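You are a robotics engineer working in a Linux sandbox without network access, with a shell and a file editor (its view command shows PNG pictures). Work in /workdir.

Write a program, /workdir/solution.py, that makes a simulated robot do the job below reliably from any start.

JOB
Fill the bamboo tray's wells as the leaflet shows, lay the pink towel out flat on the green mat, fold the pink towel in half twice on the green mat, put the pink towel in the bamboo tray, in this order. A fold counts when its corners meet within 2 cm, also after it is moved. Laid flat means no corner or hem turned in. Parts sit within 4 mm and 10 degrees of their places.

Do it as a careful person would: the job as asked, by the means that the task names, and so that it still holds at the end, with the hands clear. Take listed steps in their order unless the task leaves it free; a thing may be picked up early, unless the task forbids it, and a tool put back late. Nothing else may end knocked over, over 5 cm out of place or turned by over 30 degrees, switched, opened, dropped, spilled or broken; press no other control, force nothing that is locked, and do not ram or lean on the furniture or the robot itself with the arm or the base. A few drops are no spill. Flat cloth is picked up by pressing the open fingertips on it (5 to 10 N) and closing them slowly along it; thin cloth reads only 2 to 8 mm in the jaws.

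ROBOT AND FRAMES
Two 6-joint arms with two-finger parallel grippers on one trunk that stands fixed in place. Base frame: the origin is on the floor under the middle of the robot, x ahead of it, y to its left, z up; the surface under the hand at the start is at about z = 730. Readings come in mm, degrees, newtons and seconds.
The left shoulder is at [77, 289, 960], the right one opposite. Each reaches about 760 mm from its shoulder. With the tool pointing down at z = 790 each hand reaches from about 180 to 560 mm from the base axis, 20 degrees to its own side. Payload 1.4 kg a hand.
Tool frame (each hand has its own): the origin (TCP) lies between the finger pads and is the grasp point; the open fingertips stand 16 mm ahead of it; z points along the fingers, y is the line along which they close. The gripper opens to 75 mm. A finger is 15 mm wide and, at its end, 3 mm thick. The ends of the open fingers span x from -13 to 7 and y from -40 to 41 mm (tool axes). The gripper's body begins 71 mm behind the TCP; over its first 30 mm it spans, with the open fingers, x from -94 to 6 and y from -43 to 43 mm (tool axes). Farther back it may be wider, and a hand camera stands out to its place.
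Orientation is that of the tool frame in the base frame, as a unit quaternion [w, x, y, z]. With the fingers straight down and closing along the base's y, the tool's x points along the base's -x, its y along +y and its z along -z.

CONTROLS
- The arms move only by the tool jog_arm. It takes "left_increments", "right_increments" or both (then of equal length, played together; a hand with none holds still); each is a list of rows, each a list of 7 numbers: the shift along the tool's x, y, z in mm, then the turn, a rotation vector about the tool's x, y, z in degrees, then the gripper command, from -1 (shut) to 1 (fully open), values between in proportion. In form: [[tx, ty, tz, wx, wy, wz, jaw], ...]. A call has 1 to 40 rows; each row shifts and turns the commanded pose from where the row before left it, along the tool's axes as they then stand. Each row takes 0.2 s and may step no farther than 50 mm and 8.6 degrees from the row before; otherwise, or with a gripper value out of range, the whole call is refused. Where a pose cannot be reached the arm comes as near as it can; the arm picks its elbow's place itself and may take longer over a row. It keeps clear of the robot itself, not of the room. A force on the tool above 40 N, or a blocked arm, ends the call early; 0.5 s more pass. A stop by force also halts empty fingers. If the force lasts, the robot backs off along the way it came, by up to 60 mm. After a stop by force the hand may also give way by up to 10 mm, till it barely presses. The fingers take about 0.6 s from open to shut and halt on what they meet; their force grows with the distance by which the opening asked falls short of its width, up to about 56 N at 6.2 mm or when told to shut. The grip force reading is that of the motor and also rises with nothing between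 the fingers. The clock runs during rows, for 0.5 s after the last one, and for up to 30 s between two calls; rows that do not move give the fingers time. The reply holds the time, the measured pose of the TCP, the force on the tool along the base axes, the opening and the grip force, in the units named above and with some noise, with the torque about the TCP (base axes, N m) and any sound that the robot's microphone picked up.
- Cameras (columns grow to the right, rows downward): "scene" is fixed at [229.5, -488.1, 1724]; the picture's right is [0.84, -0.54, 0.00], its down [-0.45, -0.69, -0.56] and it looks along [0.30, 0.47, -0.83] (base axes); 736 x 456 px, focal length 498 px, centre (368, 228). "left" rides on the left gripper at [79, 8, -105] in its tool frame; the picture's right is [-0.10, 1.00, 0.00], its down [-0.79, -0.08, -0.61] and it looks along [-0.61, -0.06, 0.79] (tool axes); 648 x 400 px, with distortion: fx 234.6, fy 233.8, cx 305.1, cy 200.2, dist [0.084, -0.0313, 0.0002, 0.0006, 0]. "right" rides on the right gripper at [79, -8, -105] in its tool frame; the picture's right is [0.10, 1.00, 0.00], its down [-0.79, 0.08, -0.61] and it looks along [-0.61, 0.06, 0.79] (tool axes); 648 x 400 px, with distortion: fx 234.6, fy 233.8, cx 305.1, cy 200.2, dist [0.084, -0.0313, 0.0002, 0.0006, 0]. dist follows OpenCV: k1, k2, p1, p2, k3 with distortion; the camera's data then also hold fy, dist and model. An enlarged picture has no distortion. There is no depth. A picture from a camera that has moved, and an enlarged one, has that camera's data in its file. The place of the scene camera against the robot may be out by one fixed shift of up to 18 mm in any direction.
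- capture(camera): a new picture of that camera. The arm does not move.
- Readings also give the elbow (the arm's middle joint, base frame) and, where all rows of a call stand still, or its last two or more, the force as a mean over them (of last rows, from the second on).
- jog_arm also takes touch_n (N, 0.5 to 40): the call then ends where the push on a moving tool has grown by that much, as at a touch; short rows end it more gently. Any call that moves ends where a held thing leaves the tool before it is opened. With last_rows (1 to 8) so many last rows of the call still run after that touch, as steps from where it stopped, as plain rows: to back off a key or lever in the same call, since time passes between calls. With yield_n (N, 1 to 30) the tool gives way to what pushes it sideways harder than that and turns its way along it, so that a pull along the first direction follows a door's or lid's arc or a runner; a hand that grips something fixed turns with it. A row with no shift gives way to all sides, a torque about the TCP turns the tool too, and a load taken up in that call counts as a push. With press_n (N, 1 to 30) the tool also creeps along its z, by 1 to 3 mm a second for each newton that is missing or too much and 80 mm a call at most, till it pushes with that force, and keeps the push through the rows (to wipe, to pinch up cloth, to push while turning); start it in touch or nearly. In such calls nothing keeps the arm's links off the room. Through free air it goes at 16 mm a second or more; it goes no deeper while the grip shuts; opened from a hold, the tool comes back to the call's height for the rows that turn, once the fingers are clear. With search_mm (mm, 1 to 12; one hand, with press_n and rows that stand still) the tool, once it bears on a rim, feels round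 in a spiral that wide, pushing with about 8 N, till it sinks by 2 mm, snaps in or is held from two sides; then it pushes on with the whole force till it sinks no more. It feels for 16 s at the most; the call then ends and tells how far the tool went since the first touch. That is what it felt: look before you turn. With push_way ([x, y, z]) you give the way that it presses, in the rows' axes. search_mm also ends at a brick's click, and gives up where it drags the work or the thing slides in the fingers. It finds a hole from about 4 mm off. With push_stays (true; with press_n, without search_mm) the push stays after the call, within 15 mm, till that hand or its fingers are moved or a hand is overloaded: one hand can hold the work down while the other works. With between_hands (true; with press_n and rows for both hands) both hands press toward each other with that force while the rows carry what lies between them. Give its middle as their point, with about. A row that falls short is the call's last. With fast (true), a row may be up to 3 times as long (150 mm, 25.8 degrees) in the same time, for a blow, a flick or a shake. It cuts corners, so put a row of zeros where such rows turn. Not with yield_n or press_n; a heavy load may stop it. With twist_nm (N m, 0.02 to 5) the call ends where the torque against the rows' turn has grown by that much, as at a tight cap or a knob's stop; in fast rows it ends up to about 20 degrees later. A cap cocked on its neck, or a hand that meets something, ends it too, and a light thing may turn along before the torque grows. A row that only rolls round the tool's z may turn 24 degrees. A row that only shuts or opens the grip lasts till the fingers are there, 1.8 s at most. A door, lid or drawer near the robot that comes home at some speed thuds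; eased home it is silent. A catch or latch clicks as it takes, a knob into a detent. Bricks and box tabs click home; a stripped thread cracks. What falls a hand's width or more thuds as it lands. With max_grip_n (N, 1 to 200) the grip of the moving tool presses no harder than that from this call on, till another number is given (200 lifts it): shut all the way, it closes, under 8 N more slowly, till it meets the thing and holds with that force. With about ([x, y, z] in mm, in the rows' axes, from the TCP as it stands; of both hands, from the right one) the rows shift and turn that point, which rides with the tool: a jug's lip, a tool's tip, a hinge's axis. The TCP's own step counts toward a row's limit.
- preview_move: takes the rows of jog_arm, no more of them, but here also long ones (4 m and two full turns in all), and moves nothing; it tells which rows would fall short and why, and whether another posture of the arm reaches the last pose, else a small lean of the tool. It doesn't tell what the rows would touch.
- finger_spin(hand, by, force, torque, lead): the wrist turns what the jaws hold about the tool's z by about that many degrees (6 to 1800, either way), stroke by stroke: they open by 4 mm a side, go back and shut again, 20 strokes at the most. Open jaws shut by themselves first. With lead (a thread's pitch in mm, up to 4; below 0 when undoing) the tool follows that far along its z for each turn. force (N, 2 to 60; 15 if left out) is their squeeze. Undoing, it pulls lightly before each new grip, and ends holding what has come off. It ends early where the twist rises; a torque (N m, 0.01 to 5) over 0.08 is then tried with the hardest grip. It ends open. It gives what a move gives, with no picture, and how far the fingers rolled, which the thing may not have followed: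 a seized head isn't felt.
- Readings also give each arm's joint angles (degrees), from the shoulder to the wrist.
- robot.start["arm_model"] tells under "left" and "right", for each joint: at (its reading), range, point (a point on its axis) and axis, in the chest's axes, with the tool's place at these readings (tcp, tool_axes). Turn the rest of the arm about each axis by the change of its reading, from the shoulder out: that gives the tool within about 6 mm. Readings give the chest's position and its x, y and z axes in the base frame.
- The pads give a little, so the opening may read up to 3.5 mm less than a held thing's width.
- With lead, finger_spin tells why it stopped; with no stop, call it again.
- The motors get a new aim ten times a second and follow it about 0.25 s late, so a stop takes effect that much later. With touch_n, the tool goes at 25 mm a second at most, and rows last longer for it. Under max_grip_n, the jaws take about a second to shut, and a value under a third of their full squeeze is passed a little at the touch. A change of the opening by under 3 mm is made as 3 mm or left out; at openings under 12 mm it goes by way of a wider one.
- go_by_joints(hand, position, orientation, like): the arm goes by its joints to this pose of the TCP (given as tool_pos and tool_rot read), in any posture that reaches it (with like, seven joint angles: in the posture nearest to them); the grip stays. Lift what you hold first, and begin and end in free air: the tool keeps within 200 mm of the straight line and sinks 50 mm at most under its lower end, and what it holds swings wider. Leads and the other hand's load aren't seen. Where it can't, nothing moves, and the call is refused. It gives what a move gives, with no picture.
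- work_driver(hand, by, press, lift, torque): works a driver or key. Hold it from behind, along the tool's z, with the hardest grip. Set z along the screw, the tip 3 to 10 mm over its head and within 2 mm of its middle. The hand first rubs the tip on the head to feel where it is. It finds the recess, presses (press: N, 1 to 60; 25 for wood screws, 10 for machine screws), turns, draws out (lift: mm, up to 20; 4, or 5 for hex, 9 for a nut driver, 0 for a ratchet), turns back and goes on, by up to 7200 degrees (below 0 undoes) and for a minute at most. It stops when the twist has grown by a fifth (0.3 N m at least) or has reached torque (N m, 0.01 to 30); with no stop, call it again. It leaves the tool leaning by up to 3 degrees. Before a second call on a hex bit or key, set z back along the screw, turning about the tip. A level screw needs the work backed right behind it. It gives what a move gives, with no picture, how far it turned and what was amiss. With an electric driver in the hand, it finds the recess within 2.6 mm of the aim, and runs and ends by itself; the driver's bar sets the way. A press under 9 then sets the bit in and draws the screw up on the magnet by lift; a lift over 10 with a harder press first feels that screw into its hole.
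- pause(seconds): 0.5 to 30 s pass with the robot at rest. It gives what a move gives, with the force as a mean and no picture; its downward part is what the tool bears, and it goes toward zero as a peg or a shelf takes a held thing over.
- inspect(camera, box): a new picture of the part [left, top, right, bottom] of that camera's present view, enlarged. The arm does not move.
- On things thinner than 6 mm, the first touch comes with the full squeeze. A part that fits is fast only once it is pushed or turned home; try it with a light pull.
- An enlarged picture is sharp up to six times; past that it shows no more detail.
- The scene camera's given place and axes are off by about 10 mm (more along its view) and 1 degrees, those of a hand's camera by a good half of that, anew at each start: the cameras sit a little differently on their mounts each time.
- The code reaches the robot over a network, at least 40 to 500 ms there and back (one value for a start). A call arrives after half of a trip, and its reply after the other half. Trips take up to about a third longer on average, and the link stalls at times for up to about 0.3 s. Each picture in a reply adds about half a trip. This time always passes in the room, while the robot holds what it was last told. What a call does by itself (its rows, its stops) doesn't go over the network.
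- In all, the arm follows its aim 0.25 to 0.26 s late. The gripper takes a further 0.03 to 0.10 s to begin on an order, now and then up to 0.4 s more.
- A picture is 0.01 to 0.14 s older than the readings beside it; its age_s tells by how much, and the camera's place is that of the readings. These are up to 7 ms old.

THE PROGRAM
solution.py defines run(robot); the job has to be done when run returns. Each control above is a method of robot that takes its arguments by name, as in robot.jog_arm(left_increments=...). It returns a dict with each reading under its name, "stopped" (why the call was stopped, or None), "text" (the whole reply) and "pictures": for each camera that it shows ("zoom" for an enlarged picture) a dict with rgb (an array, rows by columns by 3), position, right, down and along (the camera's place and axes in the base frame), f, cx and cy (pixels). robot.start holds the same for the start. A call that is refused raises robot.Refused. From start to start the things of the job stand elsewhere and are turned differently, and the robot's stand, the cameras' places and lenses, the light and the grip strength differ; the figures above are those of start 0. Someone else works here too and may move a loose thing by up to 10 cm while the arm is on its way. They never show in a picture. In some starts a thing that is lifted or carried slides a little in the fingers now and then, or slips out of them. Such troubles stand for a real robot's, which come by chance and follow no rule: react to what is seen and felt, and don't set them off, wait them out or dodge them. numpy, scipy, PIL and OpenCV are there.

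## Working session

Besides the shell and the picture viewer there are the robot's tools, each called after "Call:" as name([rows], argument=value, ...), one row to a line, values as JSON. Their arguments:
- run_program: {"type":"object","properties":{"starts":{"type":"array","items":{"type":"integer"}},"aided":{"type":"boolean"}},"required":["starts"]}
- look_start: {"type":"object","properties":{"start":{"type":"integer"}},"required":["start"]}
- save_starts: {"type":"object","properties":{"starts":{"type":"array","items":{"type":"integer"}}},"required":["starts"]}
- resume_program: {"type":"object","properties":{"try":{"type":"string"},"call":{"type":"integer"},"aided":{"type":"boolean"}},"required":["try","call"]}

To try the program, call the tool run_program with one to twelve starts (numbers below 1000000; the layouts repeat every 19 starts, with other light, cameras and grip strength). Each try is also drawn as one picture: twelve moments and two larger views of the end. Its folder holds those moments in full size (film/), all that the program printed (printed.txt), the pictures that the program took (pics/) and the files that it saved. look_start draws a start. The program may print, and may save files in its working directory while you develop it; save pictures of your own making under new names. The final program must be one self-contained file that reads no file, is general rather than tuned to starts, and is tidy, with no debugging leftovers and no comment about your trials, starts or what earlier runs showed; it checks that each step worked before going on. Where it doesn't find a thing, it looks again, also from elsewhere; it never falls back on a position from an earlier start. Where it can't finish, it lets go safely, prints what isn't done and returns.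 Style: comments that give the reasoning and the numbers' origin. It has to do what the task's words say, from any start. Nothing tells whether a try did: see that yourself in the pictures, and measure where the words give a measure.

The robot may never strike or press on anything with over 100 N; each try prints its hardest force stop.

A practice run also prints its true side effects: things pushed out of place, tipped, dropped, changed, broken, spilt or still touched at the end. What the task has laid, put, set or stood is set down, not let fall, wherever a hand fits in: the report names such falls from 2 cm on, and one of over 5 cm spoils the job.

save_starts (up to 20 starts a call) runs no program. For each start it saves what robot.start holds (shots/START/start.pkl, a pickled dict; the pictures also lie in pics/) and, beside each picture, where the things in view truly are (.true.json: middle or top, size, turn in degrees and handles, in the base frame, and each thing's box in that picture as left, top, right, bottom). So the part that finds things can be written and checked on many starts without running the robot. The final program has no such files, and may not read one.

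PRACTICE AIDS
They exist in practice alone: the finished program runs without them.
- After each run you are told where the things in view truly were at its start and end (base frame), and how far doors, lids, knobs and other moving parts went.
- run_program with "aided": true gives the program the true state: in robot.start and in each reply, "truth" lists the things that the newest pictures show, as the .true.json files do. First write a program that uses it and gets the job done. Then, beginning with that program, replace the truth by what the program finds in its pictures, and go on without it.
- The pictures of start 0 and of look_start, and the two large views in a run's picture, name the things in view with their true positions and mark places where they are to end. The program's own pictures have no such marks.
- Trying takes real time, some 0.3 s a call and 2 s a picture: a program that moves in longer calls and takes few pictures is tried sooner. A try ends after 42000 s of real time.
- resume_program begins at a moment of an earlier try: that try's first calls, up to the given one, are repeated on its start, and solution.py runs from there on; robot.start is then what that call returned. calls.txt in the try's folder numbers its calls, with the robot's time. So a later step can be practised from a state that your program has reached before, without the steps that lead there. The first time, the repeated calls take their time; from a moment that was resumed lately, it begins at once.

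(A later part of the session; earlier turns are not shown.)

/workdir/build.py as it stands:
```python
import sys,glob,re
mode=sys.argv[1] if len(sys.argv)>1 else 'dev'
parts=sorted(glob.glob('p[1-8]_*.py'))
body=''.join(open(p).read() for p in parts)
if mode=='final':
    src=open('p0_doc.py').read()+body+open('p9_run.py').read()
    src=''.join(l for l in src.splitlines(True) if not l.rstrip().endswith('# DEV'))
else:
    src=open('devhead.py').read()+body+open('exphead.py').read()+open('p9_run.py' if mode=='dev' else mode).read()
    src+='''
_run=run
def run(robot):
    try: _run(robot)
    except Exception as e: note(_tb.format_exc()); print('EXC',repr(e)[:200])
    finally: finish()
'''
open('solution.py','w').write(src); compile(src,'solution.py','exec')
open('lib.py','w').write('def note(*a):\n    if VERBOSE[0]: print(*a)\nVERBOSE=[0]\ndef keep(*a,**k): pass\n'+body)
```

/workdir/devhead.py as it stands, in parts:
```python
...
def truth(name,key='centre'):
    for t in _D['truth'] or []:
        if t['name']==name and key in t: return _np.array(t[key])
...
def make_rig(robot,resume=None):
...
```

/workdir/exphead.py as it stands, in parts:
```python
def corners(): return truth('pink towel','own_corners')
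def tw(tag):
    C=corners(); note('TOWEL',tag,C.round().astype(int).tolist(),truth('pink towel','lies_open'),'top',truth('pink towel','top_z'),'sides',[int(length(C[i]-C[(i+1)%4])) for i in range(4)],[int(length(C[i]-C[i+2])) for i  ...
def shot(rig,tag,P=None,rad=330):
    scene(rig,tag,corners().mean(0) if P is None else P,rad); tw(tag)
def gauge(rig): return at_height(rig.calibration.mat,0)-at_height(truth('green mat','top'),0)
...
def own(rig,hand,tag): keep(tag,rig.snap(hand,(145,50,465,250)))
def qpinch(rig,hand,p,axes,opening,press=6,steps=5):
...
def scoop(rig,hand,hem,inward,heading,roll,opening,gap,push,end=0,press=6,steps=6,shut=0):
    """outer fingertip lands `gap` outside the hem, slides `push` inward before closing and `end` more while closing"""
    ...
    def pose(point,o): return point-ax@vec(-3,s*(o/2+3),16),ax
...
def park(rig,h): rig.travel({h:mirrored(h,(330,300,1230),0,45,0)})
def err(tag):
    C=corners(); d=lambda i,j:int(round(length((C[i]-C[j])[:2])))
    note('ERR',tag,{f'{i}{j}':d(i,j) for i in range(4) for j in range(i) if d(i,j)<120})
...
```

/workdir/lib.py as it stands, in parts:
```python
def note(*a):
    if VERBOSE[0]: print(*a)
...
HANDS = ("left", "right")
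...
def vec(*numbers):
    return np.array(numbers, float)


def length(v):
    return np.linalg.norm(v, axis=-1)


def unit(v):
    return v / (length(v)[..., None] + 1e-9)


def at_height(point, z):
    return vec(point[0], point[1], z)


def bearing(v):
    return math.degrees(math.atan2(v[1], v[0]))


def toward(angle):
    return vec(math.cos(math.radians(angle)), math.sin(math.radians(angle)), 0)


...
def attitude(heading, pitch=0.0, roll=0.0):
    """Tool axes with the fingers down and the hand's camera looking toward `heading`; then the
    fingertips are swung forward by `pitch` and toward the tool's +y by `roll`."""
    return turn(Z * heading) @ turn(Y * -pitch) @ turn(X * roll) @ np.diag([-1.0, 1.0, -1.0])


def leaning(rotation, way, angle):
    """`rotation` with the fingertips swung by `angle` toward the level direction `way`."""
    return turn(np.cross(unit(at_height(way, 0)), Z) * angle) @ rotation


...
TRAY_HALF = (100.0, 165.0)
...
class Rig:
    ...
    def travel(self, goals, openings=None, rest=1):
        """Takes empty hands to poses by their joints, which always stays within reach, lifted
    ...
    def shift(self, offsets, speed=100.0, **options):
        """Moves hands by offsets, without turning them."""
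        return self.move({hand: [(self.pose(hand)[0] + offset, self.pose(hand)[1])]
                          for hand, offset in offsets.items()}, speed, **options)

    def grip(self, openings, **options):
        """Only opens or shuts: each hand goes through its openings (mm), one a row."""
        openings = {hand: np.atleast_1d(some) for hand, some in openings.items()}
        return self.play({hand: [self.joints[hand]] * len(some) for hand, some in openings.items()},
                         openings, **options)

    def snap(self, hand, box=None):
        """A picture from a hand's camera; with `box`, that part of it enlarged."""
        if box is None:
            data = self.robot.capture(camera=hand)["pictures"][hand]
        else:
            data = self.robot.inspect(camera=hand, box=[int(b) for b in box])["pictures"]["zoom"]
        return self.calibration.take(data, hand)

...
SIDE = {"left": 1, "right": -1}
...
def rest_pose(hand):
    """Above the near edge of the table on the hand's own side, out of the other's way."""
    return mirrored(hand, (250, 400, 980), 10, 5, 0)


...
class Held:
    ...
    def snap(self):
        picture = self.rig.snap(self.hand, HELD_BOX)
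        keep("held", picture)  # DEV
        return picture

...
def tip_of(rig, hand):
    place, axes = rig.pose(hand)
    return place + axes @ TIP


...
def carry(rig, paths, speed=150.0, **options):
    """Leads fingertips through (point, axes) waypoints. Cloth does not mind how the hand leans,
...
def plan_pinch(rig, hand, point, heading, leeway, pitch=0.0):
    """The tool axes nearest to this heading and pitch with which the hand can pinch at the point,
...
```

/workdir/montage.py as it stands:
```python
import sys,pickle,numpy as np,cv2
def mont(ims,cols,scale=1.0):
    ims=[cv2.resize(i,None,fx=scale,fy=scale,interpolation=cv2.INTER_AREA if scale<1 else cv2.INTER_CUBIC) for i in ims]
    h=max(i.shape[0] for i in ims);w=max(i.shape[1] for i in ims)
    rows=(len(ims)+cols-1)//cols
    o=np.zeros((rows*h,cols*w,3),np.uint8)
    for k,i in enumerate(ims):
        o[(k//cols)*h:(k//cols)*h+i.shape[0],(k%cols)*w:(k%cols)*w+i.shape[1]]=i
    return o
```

```bash
cd /workdir
cat >> exphead.py <<'E'
def variant(**d):
    L=open('/workdir/queue.txt').read().strip().split('\n'); open('/workdir/queue.txt','w').write('\n'.join(L[1:]))
    v=eval('dict('+L[0]+')'); note('VAR',v); d.update(v); return type('V',(),d)
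def old(rig): rig.calibration.empty_wells=set(range(5)); rig.standing=[(0,0,*TRAY_HALF)]
def fold1(rig,dest,inset=13,opening=50,press=8,way=-1,end_lean=15,bias=0):
    """dest: middle of the crease as it is to lie; way: x direction in which the crease is drawn"""
    C=corners()+gauge(rig); ends=sorted([(C[0]+C[3])/2,(C[1]+C[2])/2],key=lambda p:-p[1]); v=unit(at_height(ends[0]-ends[1],0)); u=np.cross(v,Z)
    P={'left':ends[0]-inset*v+bias*u,'right':ends[1]+inset*v+bias*u}; A={h:plan_pinch(rig,h,P[h],bearing(-v*SIDE[h]),0)[0] for h in HANDS}
    for h in HANDS: qpinch(rig,h,P[h],A[h],opening,press,7)
    d=length((tip_of(rig,'left')-tip_of(rig,'right'))[:2])
    carry(rig,{h:[(at_height(P[h],730+160),A[h])] for h in HANDS},100)
    def go(ks,sp,**k): return carry(rig,{h:[(dest+vec(way*a,SIDE[h]*d/2,z),leaning(attitude(-90*SIDE[h]),-way*X,l)) for a,z,l in ks] for h in HANDS},sp,**k)
    go(((-220,160,0),),130,rest=2)
    go(((-190,138,0),(-100,105,0),(-50,62,.3*end_lean),(-20,36,.6*end_lean),(0,12,end_lean)),110,rest=1)
    rig.grip({h:40 for h in HANDS}); rig.shift({h:70*Z for h in HANDS}); tw('strip')
E
cat > exp.py <<'E'
def run(robot):
    rig=make_rig(robot,('013_start15',105)); old(rig); rig.snap('left')
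    fold1(rig,vec(275,150,730)); rig.travel({'right':rest_pose('right')}); park(rig,'left'); shot(rig,'strip'); err('a')
E
python build.py exp.py
```

```text
(no output)
```

Call:
resume_program(try="013_start15", call=105, aided=true)

```text
start 15: the program ran to its end; ended at 215 s after 19 calls; force stops 0; side effects: none; picture: runs/053_start15/film.png
truly, at the start (base frame, mm): base coat bottle middle [435.0, -405.0, 772.0], turned -90.0 degrees; colour coat bottle middle [370.0, -355.0, 772.0], turned -90.0 degrees; gloss coat bottle middle [305.0, -305.0, 772.0], turned -90.0 degrees; nail oil bottle middle [440.0, -305.0, 772.0], turned -90.0 degrees; sanding block middle [300.0, -403.0, 772.0], turned -90.0 degrees; pink towel middle [484.0, 207.0, 755.0], its own corners [[554.0, 289.0, 733.0], [438.0, 221.0, 733.0], [368.0, 155.0, 733.0], [628.0, 228.0, 733.0]], 26% lying open; green mat top [510.0, -35.0, 730.0], turned 90.0 degrees; bamboo tray top [373.0, -355.0, 735.0], turned -90.0 degrees; bamboo tray middle [400.0, -355.0, 743.0], turned -90.0 degrees; swatch stick middle [474.0, -568.0, 748.0], turned 89.0 degrees; swatch stick middle [508.0, -568.0, 748.0], turned 90.0 degrees
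truly, at the end (base frame, mm): base coat bottle middle [435.0, -405.0, 772.0], turned -90.0 degrees; colour coat bottle middle [370.0, -355.0, 772.0], turned -90.0 degrees; gloss coat bottle middle [305.0, -305.0, 772.0], turned -90.0 degrees; nail oil bottle middle [440.0, -305.0, 772.0], turned -90.0 degrees; sanding block middle [300.0, -403.0, 772.0], turned -90.0 degrees; pink towel middle [338.0, 157.0, 737.0], its own corners [[391.0, 364.0, 734.0], [399.0, -46.0, 733.0], [410.0, -47.0, 739.0], [401.0, 362.0, 739.0]], 51% lying open; green mat top [510.0, -35.0, 730.0], turned 90.0 degrees; bamboo tray top [373.0, -355.0, 735.0], turned -90.0 degrees; bamboo tray middle [400.0, -355.0, 743.0], turned -90.0 degrees; swatch stick middle [474.0, -568.0, 748.0], turned 89.0 degrees; swatch stick middle [508.0, -568.0, 748.0], turned 90.0 degrees; swatch stick middle [541.0, -568.0, 748.0], turned 91.0 degrees; stick rest middle [560.0, -570.0, 737.0], turned -90.0 degrees; swatch stick middle [579.0, -568.0, 748.0], turned 89.0 degrees
```

```bash
cd /workdir && rm -f v/a.png; ./lg start15 'TOWEL|ERR|PINCH|Error|Trouble' 220 | tail -8; python kv.py start15 strip 1 700
```

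```text
#111 173s PINCH left [1.8 0.2 3. ] [2.5 1.4 2.9] 3.9
#116 194s PINCH right [-1.  -1.   2.6] [-0.9 -1.9  1.8] 7.4
#121 206s TOWEL strip [[391, 364, 734], [399, -46, 733], [410, -47, 739], [401, 362, 739]] 0.51 top 760.0 sides [410, 12, 409, 11] [411, 408]
#124 215s TOWEL strip [[391, 364, 734], [399, -46, 733], [410, -47, 739], [401, 362, 739]] 0.51 top 760.0 sides [410, 12, 409, 11] [411, 408]
#124 215s ERR a {'21': 11, '30': 10}
```

View /workdir/v/a.png

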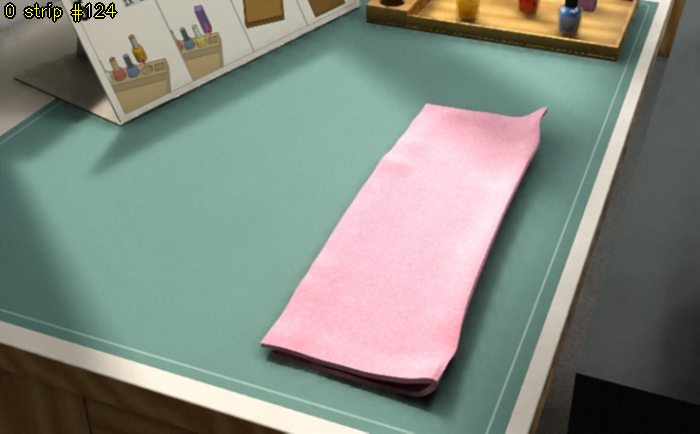

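```bash
cd /workdir && cat >> exphead.py <<'E'
def quad(tag,ref=0,order=(0,3,2,1),way=Y):
    """corners from bottom to top: (along way, across, height)"""
    C=corners(); s=np.cross(way,Z); P=C[:,:2]; mx=max(length(P[i]-P[j]) for i in range(4) for j in range(4))
    note('Q',tag,*[(int(round((C[k]-C[ref])@way)),int(round((C[k]-C[ref])@s)),int(C[k][2]-730)) for k in order],'max',int(round(mx)),'ref',C[ref][:2].round())
E
cat > exp.py <<'E'
def run(robot):
    rig=make_rig(robot,('053_start15',124)); old(rig); rig.snap('left'); h='left'
    V=variant(a=30,o=50,press=10,side=60,lean=55,top=110,adj=0,zend=26,shift=0)
    C=corners()+gauge(rig); v=unit(at_height(C[0]-C[1],0)); u=np.cross(v,Z)
    p=at_height(C[1],730)+V.a*v-V.side*u; ax=plan_pinch(rig,h,p,bearing(u),0)[0]
    qpinch(rig,h,p,ax,V.o,V.press,8); own(rig,h,'own'); shot(rig,'pinched',p,150); quad('pinched')
    q=at_height(C[0],730)-(V.a+V.o/2-V.adj)*v-(V.side+V.shift)*u
    def key(f,z,l): return (p+f*(q-p)+z*Z,leaning(ax,-v,l*V.lean))
    carry(rig,{h:[key(.04,35,0),key(.2,.8*V.top,.3),key(.45,V.top,.7)]},90,rest=1); shot(rig,'mid',(p+q)/2+40*Z,260); quad('mid')
    carry(rig,{h:[key(.75,.75*V.top,1),key(.93,V.zend+22,1),key(1,V.zend,1)]},90,rest=1); shot(rig,'down',q-50*v,170); quad('down'); note(rig.width)
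    rig.grip({h:[15,30,45]}); quad('open'); rig.shift({h:-45*rig.pose(h)[1][:,2]+15*Z},60); rig.shift({h:80*Z}); quad('away'); park(rig,h); shot(rig,'free',q-50*v,170); quad('free')
E
python build.py exp.py; echo "a=30" > queue.txt
```

```text
(no output)
```

Call:
resume_program(try="053_start15", call=124, aided=true)

```text
start 15: the program ran to its end; ended at 258 s after 16 calls; force stops 0; side effects: none; picture: runs/054_start15/film.png
truly, at the start (base frame, mm): base coat bottle middle [435.0, -405.0, 772.0], turned -90.0 degrees; colour coat bottle middle [370.0, -355.0, 772.0], turned -90.0 degrees; gloss coat bottle middle [305.0, -305.0, 772.0], turned -90.0 degrees; nail oil bottle middle [440.0, -305.0, 772.0], turned -90.0 degrees; sanding block middle [300.0, -403.0, 772.0], turned -90.0 degrees; pink towel middle [484.0, 207.0, 755.0], its own corners [[554.0, 289.0, 733.0], [438.0, 221.0, 733.0], [368.0, 155.0, 733.0], [628.0, 228.0, 733.0]], 26% lying open; green mat top [510.0, -35.0, 730.0], turned 90.0 degrees; bamboo tray top [373.0, -355.0, 735.0], turned -90.0 degrees; bamboo tray middle [400.0, -355.0, 743.0], turned -90.0 degrees; swatch stick middle [474.0, -568.0, 748.0], turned 89.0 degrees; swatch stick middle [508.0, -568.0, 748.0], turned 90.0 degrees
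truly, at the end (base frame, mm): base coat bottle middle [435.0, -405.0, 772.0], turned -90.0 degrees; colour coat bottle middle [370.0, -355.0, 772.0], turned -90.0 degrees; gloss coat bottle middle [305.0, -305.0, 772.0], turned -90.0 degrees; nail oil bottle middle [440.0, -305.0, 772.0], turned -90.0 degrees; sanding block middle [300.0, -403.0, 772.0], turned -90.0 degrees; pink towel middle [336.0, 254.0, 743.0], its own corners [[388.0, 362.0, 733.0], [393.0, 344.0, 752.0], [399.0, 358.0, 744.0], [398.0, 360.0, 738.0]], 26% lying open; green mat top [510.0, -35.0, 730.0], turned 90.0 degrees; bamboo tray top [373.0, -355.0, 735.0], turned -90.0 degrees; bamboo tray middle [400.0, -355.0, 743.0], turned -90.0 degrees; swatch stick middle [474.0, -568.0, 748.0], turned 89.0 degrees; swatch stick middle [508.0, -568.0, 748.0], turned 90.0 degrees; swatch stick middle [541.0, -568.0, 748.0], turned 91.0 degrees; stick rest middle [560.0, -570.0, 737.0], turned -90.0 degrees; swatch stick middle [579.0, -568.0, 748.0], turned 89.0 degrees
```

```bash
cd /workdir && rm -f v/a.png; ./lg start15 ' Q |PINCH|Error|Trouble|VAR' 220 | tail -12; python kv.py start15 own,pinched,mid,down,free 3 480
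```

```text
#125 0s VAR {'a': 30}
#129 231s PINCH left [-1.  -0.2  7.3] [-2.2 -0.2  7.7] 8.6
#131 231s Q pinched (0, 0, 4) (-2, 11, 8) (-404, 9, 23) (-397, 3, 7) max 404 ref [389. 355.]
#133 235s Q mid (0, 0, 4) (-2, 11, 8) (-245, 11, 113) (-247, 2, 103) max 247 ref [389. 355.]
#135 239s Q down (0, 0, 4) (-2, 10, 9) (-64, 10, 50) (-76, 0, 41) max 76 ref [389. 356.]
#136 250s Q open (0, 0, 4) (-1, 10, 9) (-8, 12, 33) (-20, 4, 34) max 20 ref [387. 358.]
#138 254s Q away (0, 0, 3) (-2, 10, 8) (-4, 11, 14) (-18, 5, 22) max 19 ref [388. 362.]
#140 258s Q free (0, 0, 3) (-2, 10, 8) (-4, 11, 14) (-18, 5, 22) max 19 ref [388. 362.]
```

View /workdir/v/a.png

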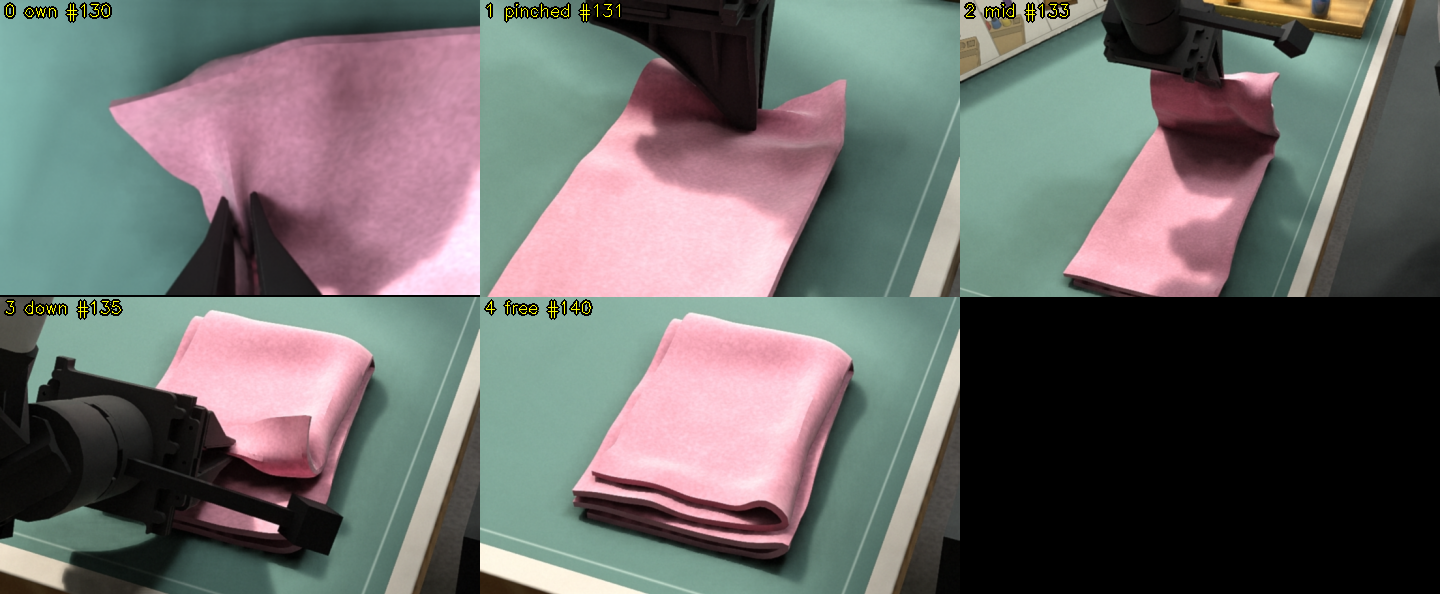

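```bash
cd /workdir
cp exp.py exp_flip.py; printf "adj=8,lean=30\nadj=8,a=24\nadj=8,side=42\nadj=8,a=38,o=56\n" > queue.txt; grep -c "variant(a=30" solution.py
```

```text
1
```

Call:
resume_program(try="053_start15", call=124, aided=true)

```text
start 15: the program ran to its end; ended at 247 s after 16 calls; force stops 0; side effects: none; picture: runs/055_start15/film.png
truly, at the start (base frame, mm): base coat bottle middle [435.0, -405.0, 772.0], turned -90.0 degrees; colour coat bottle middle [370.0, -355.0, 772.0], turned -90.0 degrees; gloss coat bottle middle [305.0, -305.0, 772.0], turned -90.0 degrees; nail oil bottle middle [440.0, -305.0, 772.0], turned -90.0 degrees; sanding block middle [300.0, -403.0, 772.0], turned -90.0 degrees; pink towel middle [484.0, 207.0, 755.0], its own corners [[554.0, 289.0, 733.0], [438.0, 221.0, 733.0], [368.0, 155.0, 733.0], [628.0, 228.0, 733.0]], 26% lying open; green mat top [510.0, -35.0, 730.0], turned 90.0 degrees; bamboo tray top [373.0, -355.0, 735.0], turned -90.0 degrees; bamboo tray middle [400.0, -355.0, 743.0], turned -90.0 degrees; swatch stick middle [474.0, -568.0, 748.0], turned 89.0 degrees; swatch stick middle [508.0, -568.0, 748.0], turned 90.0 degrees
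truly, at the end (base frame, mm): base coat bottle middle [435.0, -405.0, 772.0], turned -90.0 degrees; colour coat bottle middle [370.0, -355.0, 772.0], turned -90.0 degrees; gloss coat bottle middle [305.0, -305.0, 772.0], turned -90.0 degrees; nail oil bottle middle [440.0, -305.0, 772.0], turned -90.0 degrees; sanding block middle [300.0, -403.0, 772.0], turned -90.0 degrees; pink towel middle [336.0, 255.0, 743.0], its own corners [[391.0, 351.0, 733.0], [398.0, 352.0, 751.0], [405.0, 365.0, 738.0], [400.0, 348.0, 736.0]], 27% lying open; green mat top [510.0, -35.0, 730.0], turned 90.0 degrees; bamboo tray top [373.0, -355.0, 735.0], turned -90.0 degrees; bamboo tray middle [400.0, -355.0, 743.0], turned -90.0 degrees; swatch stick middle [474.0, -568.0, 748.0], turned 89.0 degrees; swatch stick middle [508.0, -568.0, 748.0], turned 90.0 degrees; swatch stick middle [541.0, -568.0, 748.0], turned 91.0 degrees; stick rest middle [560.0, -570.0, 737.0], turned -90.0 degrees; swatch stick middle [579.0, -568.0, 748.0], turned 89.0 degrees
```

Call:
resume_program(try="053_start15", call=124, aided=true)

```text
start 15: the program ran to its end; ended at 244 s after 16 calls; force stops 0; side effects: none; picture: runs/056_start15/film.png
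truly, at the start (base frame, mm): base coat bottle middle [435.0, -405.0, 772.0], turned -90.0 degrees; colour coat bottle middle [370.0, -355.0, 772.0], turned -90.0 degrees; gloss coat bottle middle [305.0, -305.0, 772.0], turned -90.0 degrees; nail oil bottle middle [440.0, -305.0, 772.0], turned -90.0 degrees; sanding block middle [300.0, -403.0, 772.0], turned -90.0 degrees; pink towel middle [484.0, 207.0, 755.0], its own corners [[554.0, 289.0, 733.0], [438.0, 221.0, 733.0], [368.0, 155.0, 733.0], [628.0, 228.0, 733.0]], 26% lying open; green mat top [510.0, -35.0, 730.0], turned 90.0 degrees; bamboo tray top [373.0, -355.0, 735.0], turned -90.0 degrees; bamboo tray middle [400.0, -355.0, 743.0], turned -90.0 degrees; swatch stick middle [474.0, -568.0, 748.0], turned 89.0 degrees; swatch stick middle [508.0, -568.0, 748.0], turned 90.0 degrees
truly, at the end (base frame, mm): base coat bottle middle [435.0, -405.0, 772.0], turned -90.0 degrees; colour coat bottle middle [370.0, -355.0, 772.0], turned -90.0 degrees; gloss coat bottle middle [305.0, -305.0, 772.0], turned -90.0 degrees; nail oil bottle middle [440.0, -305.0, 772.0], turned -90.0 degrees; sanding block middle [300.0, -403.0, 772.0], turned -90.0 degrees; pink towel middle [335.0, 260.0, 743.0], its own corners [[390.0, 363.0, 733.0], [391.0, 352.0, 755.0], [395.0, 373.0, 746.0], [400.0, 361.0, 738.0]], 26% lying open; green mat top [510.0, -35.0, 730.0], turned 90.0 degrees; bamboo tray top [373.0, -355.0, 735.0], turned -90.0 degrees; bamboo tray middle [400.0, -355.0, 743.0], turned -90.0 degrees; swatch stick middle [474.0, -568.0, 748.0], turned 89.0 degrees; swatch stick middle [508.0, -568.0, 748.0], turned 90.0 degrees; swatch stick middle [541.0, -568.0, 748.0], turned 91.0 degrees; stick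 rest middle [560.0, -570.0, 737.0], turned -90.0 degrees; swatch stick middle [579.0, -568.0, 748.0], turned 89.0 degrees
```

Call:
resume_program(try="053_start15", call=124, aided=true)

```text
start 15: the program ran to its end; ended at 248 s after 16 calls; force stops 0; side effects: none; picture: runs/057_start15/film.png
truly, at the start (base frame, mm): base coat bottle middle [435.0, -405.0, 772.0], turned -90.0 degrees; colour coat bottle middle [370.0, -355.0, 772.0], turned -90.0 degrees; gloss coat bottle middle [305.0, -305.0, 772.0], turned -90.0 degrees; nail oil bottle middle [440.0, -305.0, 772.0], turned -90.0 degrees; sanding block middle [300.0, -403.0, 772.0], turned -90.0 degrees; pink towel middle [484.0, 207.0, 755.0], its own corners [[554.0, 289.0, 733.0], [438.0, 221.0, 733.0], [368.0, 155.0, 733.0], [628.0, 228.0, 733.0]], 26% lying open; green mat top [510.0, -35.0, 730.0], turned 90.0 degrees; bamboo tray top [373.0, -355.0, 735.0], turned -90.0 degrees; bamboo tray middle [400.0, -355.0, 743.0], turned -90.0 degrees; swatch stick middle [474.0, -568.0, 748.0], turned 89.0 degrees; swatch stick middle [508.0, -568.0, 748.0], turned 90.0 degrees
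truly, at the end (base frame, mm): base coat bottle middle [435.0, -405.0, 772.0], turned -90.0 degrees; colour coat bottle middle [370.0, -355.0, 772.0], turned -90.0 degrees; gloss coat bottle middle [305.0, -305.0, 772.0], turned -90.0 degrees; nail oil bottle middle [440.0, -305.0, 772.0], turned -90.0 degrees; sanding block middle [300.0, -403.0, 772.0], turned -90.0 degrees; pink towel middle [336.0, 256.0, 742.0], its own corners [[387.0, 361.0, 733.0], [390.0, 350.0, 751.0], [400.0, 364.0, 743.0], [397.0, 360.0, 737.0]], 26% lying open; green mat top [510.0, -35.0, 730.0], turned 90.0 degrees; bamboo tray top [373.0, -355.0, 735.0], turned -90.0 degrees; bamboo tray middle [400.0, -355.0, 743.0], turned -90.0 degrees; swatch stick middle [474.0, -568.0, 748.0], turned 89.0 degrees; swatch stick middle [508.0, -568.0, 748.0], turned 90.0 degrees; swatch stick middle [541.0, -568.0, 748.0], turned 91.0 degrees; stick rest middle [560.0, -570.0, 737.0], turned -90.0 degrees; swatch stick middle [579.0, -568.0, 748.0], turned 89.0 degrees
```

Call:
resume_program(try="053_start15", call=124, aided=true)

```text
start 15: the program ran to its end; ended at 244 s after 16 calls; force stops 0; side effects: none; picture: runs/058_start15/film.png
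truly, at the start (base frame, mm): base coat bottle middle [435.0, -405.0, 772.0], turned -90.0 degrees; colour coat bottle middle [370.0, -355.0, 772.0], turned -90.0 degrees; gloss coat bottle middle [305.0, -305.0, 772.0], turned -90.0 degrees; nail oil bottle middle [440.0, -305.0, 772.0], turned -90.0 degrees; sanding block middle [300.0, -403.0, 772.0], turned -90.0 degrees; pink towel middle [484.0, 207.0, 755.0], its own corners [[554.0, 289.0, 733.0], [438.0, 221.0, 733.0], [368.0, 155.0, 733.0], [628.0, 228.0, 733.0]], 26% lying open; green mat top [510.0, -35.0, 730.0], turned 90.0 degrees; bamboo tray top [373.0, -355.0, 735.0], turned -90.0 degrees; bamboo tray middle [400.0, -355.0, 743.0], turned -90.0 degrees; swatch stick middle [474.0, -568.0, 748.0], turned 89.0 degrees; swatch stick middle [508.0, -568.0, 748.0], turned 90.0 degrees
truly, at the end (base frame, mm): base coat bottle middle [435.0, -405.0, 772.0], turned -90.0 degrees; colour coat bottle middle [370.0, -355.0, 772.0], turned -90.0 degrees; gloss coat bottle middle [305.0, -305.0, 772.0], turned -90.0 degrees; nail oil bottle middle [440.0, -305.0, 772.0], turned -90.0 degrees; sanding block middle [300.0, -403.0, 772.0], turned -90.0 degrees; pink towel middle [337.0, 249.0, 745.0], its own corners [[389.0, 354.0, 734.0], [392.0, 268.0, 757.0], [408.0, 298.0, 773.0], [399.0, 353.0, 738.0]], 26% lying open; green mat top [510.0, -35.0, 730.0], turned 90.0 degrees; bamboo tray top [373.0, -355.0, 735.0], turned -90.0 degrees; bamboo tray middle [400.0, -355.0, 743.0], turned -90.0 degrees; swatch stick middle [474.0, -568.0, 748.0], turned 89.0 degrees; swatch stick middle [508.0, -568.0, 748.0], turned 90.0 degrees; swatch stick middle [541.0, -568.0, 748.0], turned 91.0 degrees; stick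 rest middle [560.0, -570.0, 737.0], turned -90.0 degrees; swatch stick middle [579.0, -568.0, 748.0], turned 89.0 degrees
```

```bash
cd /workdir && cat > last <<'E'
#!/bin/bash
# last n regex [width]: logs of the last n runs
for f in $(ls -d /workdir/runs/* | tail -$1); do echo "== $(basename $f)"; grep -v -e ' observe ' -e ' fits ' $f/log.txt | grep -E "$2" | cut -c1-${3:-200}; done
E
chmod +x last; ./last 4 ' Q (down|open|free)|PINCH|Error|Trouble|VAR'
```

```text
== 055_start15
#125 0s VAR {'adj': 8, 'lean': 30}
#129 231s PINCH left [-2.2  0.6  7.4] [-3.4 -0.5  7.8] 8.6
#135 238s Q down (0, 0, 4) (-4, 9, 8) (-61, 10, 47) (-68, 0, 34) max 68 ref [391. 352.]
#136 240s Q open (0, 0, 4) (-3, 9, 8) (-33, 16, 48) (-49, 2, 47) max 49 ref [391. 351.]
#140 247s Q free (0, 0, 3) (-3, 9, 6) (14, 14, 8) (1, 7, 21) max 20 ref [391. 351.]
== 056_start15
#125 0s VAR {'adj': 8, 'a': 24}
#129 226s PINCH left [-1.8 -0.2  6.9] [-3.8  1.2  6.9] 10.1
#135 234s Q down (0, 0, 4) (-2, 10, 9) (-37, 10, 42) (-39, 0, 34) max 39 ref [390. 358.]
#136 236s Q open (0, 0, 4) (-2, 10, 9) (5, 5, 32) (-11, 1, 28) max 16 ref [389. 360.]
#140 244s Q free (0, 0, 3) (-2, 10, 8) (10, 5, 16) (-11, 1, 25) max 21 ref [390. 363.]
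== 057_start15
#125 0s VAR {'adj': 8, 'side': 42}
#129 226s PINCH left [-1.7 -0.   7.3] [-3.5  1.5  7.7] 9.0
#135 234s Q down (0, 0, 4) (-1, 10, 9) (-63, 8, 42) (-69, 3, 31) max 69 ref [390. 356.]
#136 240s Q open (0, 0, 4) (-1, 10, 9) (-2, 12, 34) (-13, 1, 35) max 16 ref [388. 358.]
#140 248s Q free (0, 0, 3) (-1, 10, 7) (3, 13, 13) (-11, 3, 21) max 17 ref [387. 361.]
== 058_start15
#125 0s VAR {'adj': 8, 'a': 38, 'o': 56}
#129 227s PINCH left [-1.4 -0.   7.1] [-1.7 -1.6  7.5] 9.8
#135 234s Q down (0, 0, 4) (-2, 11, 9) (-56, 12, 52) (-90, -2, 28) max 90 ref [389. 352.]
#136 236s Q open (0, 0, 4) (-1, 10, 9) (-57, 19, 42) (-86, 3, 28) max 86 ref [389. 353.]
#140 244s Q free (0, 0, 4) (-1, 10, 8) (-56, 19, 43) (-86, 3, 27) max 86 ref [389. 354.]
```

```bash
cd /workdir
cat > exp.py <<'E'
def run(robot):
    rig=make_rig(robot,('057_start15',140)); old(rig); rig.snap('left'); h='right'
    V=variant(a=20,o=64,press=8,side=65,lean=12,mode='hang',endlean=12,gap=4,push=0)
    C=corners()+gauge(rig); v=Y; u=X; T=truth('pink towel')+gauge(rig); quad('start')
    e=vec(C[0][0]-V.side,C[0][1]-207,730); note('e',e,T)
    ax=leaning(plan_pinch(rig,h,e+V.a*v,0,0)[0],v,V.lean)
    if V.push: scoop(rig,h,e,v,0,V.lean,V.o,V.gap,V.push,press=4)
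    else: qpinch(rig,h,e+V.a*v,ax,V.o,V.press,8)
    own(rig,h,'own'); shot(rig,'pinched',e+80*v,170); quad('pinched'); p=at_height(tip_of(rig,h),730); ax=attitude(0)
    def go(ks,sp,**k): return carry(rig,{h:[(p-a*v+z*Z+20*X,leaning(ax,v,l)) for a,z,l in ks]},sp,**k)
    if V.mode=='hang':
        go(((0,60,V.lean),(-30,150,0),(-40,235,0)),90,rest=3); shot(rig,'hang',p+120*Z,220); quad('hang'); z=tip_of(rig,h)[2]-corners()[:,2].min(); note('hangs',z,rig.width)
        go(((-20,z+8,0),(45,z-4,0),(110,z-40,0),(170,z*.45,V.endlean/2),(215,45,V.endlean),(230,16,V.endlean)),90,rest=1)
    else:
        go(((10,40,V.lean),(215,45,V.endlean),(230,16,V.endlean)),90,rest=1)
    shot(rig,'down',p-130*v,200); quad('down')
    rig.grip({h:[25,45]}); rig.shift({h:-45*rig.pose(h)[1][:,2]+15*Z},60); rig.travel({h:rest_pose(h)}); shot(rig,'free',p-130*v,170); quad('free')
E
python build.py exp.py; printf "mode='hang'\nmode='drag'\n" > queue.txt
```

```text
(no output)
```

Call:
resume_program(try="057_start15", call=140, aided=true)

```text
start 15: the program ran to its end; ended at 290 s after 17 calls; force stops 0; side effects: none; picture: runs/059_start15/film.png
truly, at the start (base frame, mm): base coat bottle middle [435.0, -405.0, 772.0], turned -90.0 degrees; colour coat bottle middle [370.0, -355.0, 772.0], turned -90.0 degrees; gloss coat bottle middle [305.0, -305.0, 772.0], turned -90.0 degrees; nail oil bottle middle [440.0, -305.0, 772.0], turned -90.0 degrees; sanding block middle [300.0, -403.0, 772.0], turned -90.0 degrees; pink towel middle [484.0, 207.0, 755.0], its own corners [[554.0, 289.0, 733.0], [438.0, 221.0, 733.0], [368.0, 155.0, 733.0], [628.0, 228.0, 733.0]], 26% lying open; green mat top [510.0, -35.0, 730.0], turned 90.0 degrees; bamboo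 tray top [373.0, -355.0, 735.0], turned -90.0 degrees; bamboo tray middle [400.0, -355.0, 743.0], turned -90.0 degrees; swatch stick middle [474.0, -568.0, 748.0], turned 89.0 degrees; swatch stick middle [508.0, -568.0, 748.0], turned 90.0 degrees
truly, at the end (base frame, mm): base coat bottle middle [435.0, -405.0, 772.0], turned -90.0 degrees; colour coat bottle middle [370.0, -355.0, 772.0], turned -90.0 degrees; gloss coat bottle middle [305.0, -305.0, 772.0], turned -90.0 degrees; nail oil bottle middle [440.0, -305.0, 772.0], turned -90.0 degrees; sanding block middle [300.0, -403.0, 772.0], turned -90.0 degrees; pink towel middle [341.0, 19.0, 743.0], its own corners [[369.0, 135.0, 734.0], [379.0, 118.0, 752.0], [377.0, 133.0, 745.0], [387.0, 131.0, 736.0]], 26% lying open; green mat top [510.0, -35.0, 730.0], turned 90.0 degrees; bamboo tray top [373.0, -355.0, 735.0], turned -90.0 degrees; bamboo tray middle [400.0, -355.0, 743.0], turned -90.0 degrees; swatch stick middle [474.0, -568.0, 748.0], turned 89.0 degrees; swatch stick middle [508.0, -568.0, 748.0], turned 90.0 degrees; swatch stick middle [541.0, -568.0, 748.0], turned 91.0 degrees; stick rest middle [560.0, -570.0, 737.0], turned -90.0 degrees; swatch stick middle [579.0, -568.0, 748.0], turned 89.0 degrees
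```

Call:
resume_program(try="057_start15", call=140, aided=true)

```text
start 15: the program ran to its end; ended at 275 s after 15 calls; force stops 0; side effects: none; picture: runs/060_start15/film.png
truly, at the start (base frame, mm): base coat bottle middle [435.0, -405.0, 772.0], turned -90.0 degrees; colour coat bottle middle [370.0, -355.0, 772.0], turned -90.0 degrees; gloss coat bottle middle [305.0, -305.0, 772.0], turned -90.0 degrees; nail oil bottle middle [440.0, -305.0, 772.0], turned -90.0 degrees; sanding block middle [300.0, -403.0, 772.0], turned -90.0 degrees; pink towel middle [484.0, 207.0, 755.0], its own corners [[554.0, 289.0, 733.0], [438.0, 221.0, 733.0], [368.0, 155.0, 733.0], [628.0, 228.0, 733.0]], 26% lying open; green mat top [510.0, -35.0, 730.0], turned 90.0 degrees; bamboo tray top [373.0, -355.0, 735.0], turned -90.0 degrees; bamboo tray middle [400.0, -355.0, 743.0], turned -90.0 degrees; swatch stick middle [474.0, -568.0, 748.0], turned 89.0 degrees; swatch stick middle [508.0, -568.0, 748.0], turned 90.0 degrees
truly, at the end (base frame, mm): base coat bottle middle [435.0, -405.0, 772.0], turned -90.0 degrees; colour coat bottle middle [370.0, -355.0, 772.0], turned -90.0 degrees; gloss coat bottle middle [305.0, -305.0, 772.0], turned -90.0 degrees; nail oil bottle middle [440.0, -305.0, 772.0], turned -90.0 degrees; sanding block middle [300.0, -403.0, 772.0], turned -90.0 degrees; pink towel middle [345.0, 10.0, 743.0], its own corners [[378.0, 123.0, 733.0], [383.0, 112.0, 751.0], [389.0, 127.0, 743.0], [388.0, 123.0, 737.0]], 26% lying open; green mat top [510.0, -35.0, 730.0], turned 90.0 degrees; bamboo tray top [373.0, -355.0, 735.0], turned -90.0 degrees; bamboo tray middle [400.0, -355.0, 743.0], turned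 -90.0 degrees; swatch stick middle [474.0, -568.0, 748.0], turned 89.0 degrees; swatch stick middle [508.0, -568.0, 748.0], turned 90.0 degrees; swatch stick middle [541.0, -568.0, 748.0], turned 91.0 degrees; stick rest middle [560.0, -570.0, 737.0], turned -90.0 degrees; swatch stick middle [579.0, -568.0, 748.0], turned 89.0 degrees
```

```bash
cd /workdir && rm -f v/a.png; ./last 2 ' Q |PINCH|Error|Trouble|VAR|hangs| e '; python kv.py 059_start15 own,pinched,hang,down,free 3 480
```

```text
== 059_start15
#141 0s VAR {'mode': 'hang'}
#141 0s Q start (0, 0, 3) (-1, 10, 7) (3, 13, 13) (-11, 3, 21) max 17 ref [387. 361.]
#141 0s e [316.7 146.5 730. ] [330.7 248.5 742. ]
#147 263s PINCH right [-1.3 -3.1  8.9] [ 3.  14.1  8.5] 12.1
#149 263s Q pinched (0, 0, 3) (-1, 11, 7) (3, 13, 13) (-11, 4, 21) max 17 ref [384. 355.]
#151 268s Q hang (0, 0, 36) (9, 18, 50) (26, 10, 56) (30, 7, 80) max 31 ref [399. 220.]
#151 268s hangs 187.3 {'left': 45.2, 'right': 11.3}
#153 274s Q down (0, 0, 4) (-4, 18, 6) (-2, 8, 16) (-17, 11, 22) max 20 ref [368. 133.]
#157 290s Q free (0, 0, 4) (-4, 18, 6) (-2, 8, 15) (-17, 10, 22) max 20 ref [369. 135.]
== 060_start15
#141 0s VAR {'mode': 'drag'}
#141 0s Q start (0, 0, 3) (-1, 10, 7) (3, 13, 13) (-11, 3, 21) max 17 ref [387. 361.]
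#141 0s e [316.7 146.5 730. ] [330.7 248.5 742. ]
#147 263s PINCH right [0.3 1.7 9.4] [ 5.7 15.8  9.1] 10.1
#149 263s Q pinched (0, 0, 3) (-1, 10, 7) (3, 12, 13) (-11, 3, 21) max 17 ref [384. 356.]
#151 268s Q down (0, 0, 3) (0, 10, 7) (4, 11, 13) (-11, 4, 21) max 17 ref [378. 123.]
#155 275s Q free (0, 0, 3) (0, 10, 7) (4, 11, 13) (-11, 5, 21) max 16 ref [378. 123.]
```

View /workdir/v/a.png

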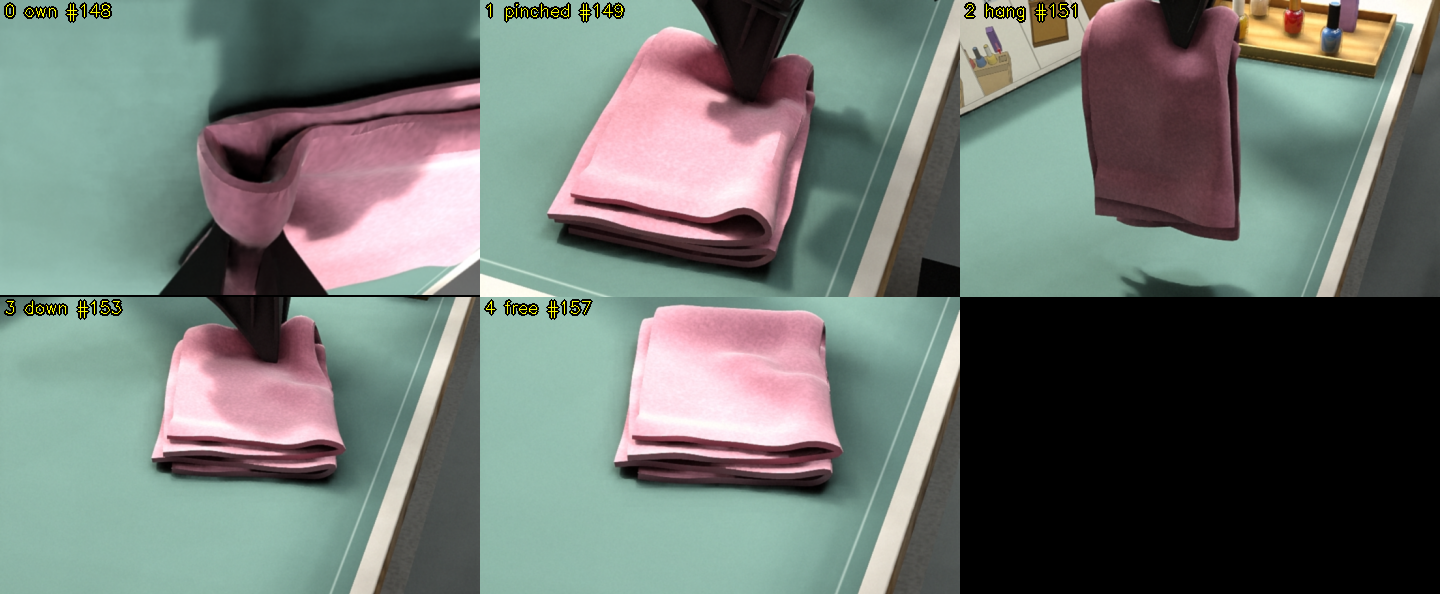

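```bash
cd /workdir
cat > exp.py <<'E'
def run(robot):
    rig=make_rig(robot,('057_start15',140)); old(rig); rig.snap('left'); h='right'
    V=variant(a=20,o=64,press=8,side=65,lean=12,z=100,endlean=12)
    C=corners()+gauge(rig); v=Y; u=X; quad('start')
    e=vec(C[0][0]-V.side,C[0][1]-207,730)
    ax=leaning(plan_pinch(rig,h,e+V.a*v,0,0)[0],v,V.lean)
    qpinch(rig,h,e+V.a*v,ax,V.o,V.press,8); p=at_height(tip_of(rig,h),730)
    def axis(): C=corners()+gauge(rig); T=truth('pink towel')+gauge(rig); return bearing(T-C.mean(0))
    a0=axis()
    def go(x,y,z,b,**k):
        carry(rig,{h:[(vec(x,y,730+z),leaning(attitude(b+90),-toward(b),V.lean))]},80,**k); a=axis()-a0-90
        note('AT',tip_of(rig,h).round(),'centre',(truth('pink towel')+gauge(rig)).round(),'axis',round(a)); quad('',way=-toward(a))
    go(320,120,V.z*.6,-90); go(320,20,V.z,-90); go(320,-60,V.z,-90); go(350,-110,V.z,-60); go(410,-110,V.z,-25); shot(rig,'turn',vec(360,-50,760),200); go(460,-70,V.z,0); go(490,-50,V.z*.6,0);go(515,-50,16,0,rest=1)
    shot(rig,'down',vec(420,-50,740),200)
    rig.grip({h:[25,45]}); rig.shift({h:-45*rig.pose(h)[1][:,2]+15*Z},60); rig.travel({h:rest_pose(h)}); shot(rig,'free',vec(420,-50,740),170); quad('free',way=-toward(axis()-a0-90))
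E
python build.py exp.py; printf "z=110\nz=60\n" > queue.txt
```

```text
(no output)
```

Call:
resume_program(try="057_start15", call=140, aided=true)

```text
start 15: the program ran to its end; ended at 285 s after 18 calls; force stops 0; side effects: mani towel is still touched; picture: runs/061_start15/film.png
truly, at the start (base frame, mm): base coat bottle middle [435.0, -405.0, 772.0], turned -90.0 degrees; colour coat bottle middle [370.0, -355.0, 772.0], turned -90.0 degrees; gloss coat bottle middle [305.0, -305.0, 772.0], turned -90.0 degrees; nail oil bottle middle [440.0, -305.0, 772.0], turned -90.0 degrees; sanding block middle [300.0, -403.0, 772.0], turned -90.0 degrees; pink towel middle [484.0, 207.0, 755.0], its own corners [[554.0, 289.0, 733.0], [438.0, 221.0, 733.0], [368.0, 155.0, 733.0], [628.0, 228.0, 733.0]], 26% lying open; green mat top [510.0, -35.0, 730.0], turned 90.0 degrees; bamboo tray top [373.0, -355.0, 735.0], turned -90.0 degrees; bamboo tray middle [400.0, -355.0, 743.0], turned -90.0 degrees; swatch stick middle [474.0, -568.0, 748.0], turned 89.0 degrees; swatch stick middle [508.0, -568.0, 748.0], turned 90.0 degrees
truly, at the end (base frame, mm): base coat bottle middle [435.0, -405.0, 772.0], turned -90.0 degrees; colour coat bottle middle [370.0, -355.0, 772.0], turned -90.0 degrees; gloss coat bottle middle [305.0, -305.0, 772.0], turned -90.0 degrees; nail oil bottle middle [440.0, -305.0, 772.0], turned -90.0 degrees; sanding block middle [300.0, -403.0, 772.0], turned -90.0 degrees; pink towel middle [448.0, -50.0, 743.0], its own corners [[340.0, -18.0, 733.0], [345.0, -13.0, 750.0], [333.0, -9.0, 743.0], [339.0, -9.0, 738.0]], 25% lying open; green mat top [510.0, -35.0, 730.0], turned 90.0 degrees; bamboo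 tray top [373.0, -355.0, 735.0], turned -90.0 degrees; leaflet middle [738.0, -121.0, 863.0], turned -105.0 degrees; bamboo tray middle [400.0, -355.0, 743.0], turned -90.0 degrees
EXC Trouble("the way is out of the right arm's reach")
```

Call:
resume_program(try="057_start15", call=140, aided=true)

```text
start 15: the program ran to its end; ended at 284 s after 18 calls; force stops 0; side effects: mani towel is still touched; picture: runs/062_start15/film.png
truly, at the start (base frame, mm): base coat bottle middle [435.0, -405.0, 772.0], turned -90.0 degrees; colour coat bottle middle [370.0, -355.0, 772.0], turned -90.0 degrees; gloss coat bottle middle [305.0, -305.0, 772.0], turned -90.0 degrees; nail oil bottle middle [440.0, -305.0, 772.0], turned -90.0 degrees; sanding block middle [300.0, -403.0, 772.0], turned -90.0 degrees; pink towel middle [484.0, 207.0, 755.0], its own corners [[554.0, 289.0, 733.0], [438.0, 221.0, 733.0], [368.0, 155.0, 733.0], [628.0, 228.0, 733.0]], 26% lying open; green mat top [510.0, -35.0, 730.0], turned 90.0 degrees; bamboo tray top [373.0, -355.0, 735.0], turned -90.0 degrees; bamboo tray middle [400.0, -355.0, 743.0], turned -90.0 degrees; swatch stick middle [474.0, -568.0, 748.0], turned 89.0 degrees; swatch stick middle [508.0, -568.0, 748.0], turned 90.0 degrees
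truly, at the end (base frame, mm): base coat bottle middle [435.0, -405.0, 772.0], turned -90.0 degrees; colour coat bottle middle [370.0, -355.0, 772.0], turned -90.0 degrees; gloss coat bottle middle [305.0, -305.0, 772.0], turned -90.0 degrees; nail oil bottle middle [440.0, -305.0, 772.0], turned -90.0 degrees; sanding block middle [300.0, -403.0, 772.0], turned -90.0 degrees; pink towel middle [451.0, -39.0, 743.0], its own corners [[341.0, 0.0, 733.0], [350.0, 4.0, 751.0], [337.0, 11.0, 743.0], [341.0, 10.0, 737.0]], 25% lying open; green mat top [510.0, -35.0, 730.0], turned 90.0 degrees; bamboo tray top [373.0, -355.0, 735.0], turned -90.0 degrees; leaflet middle [738.0, -121.0, 863.0], turned -105.0 degrees; bamboo tray middle [400.0, -355.0, 743.0], turned -90.0 degrees
EXC Trouble("the way is out of the right arm's reach")
```

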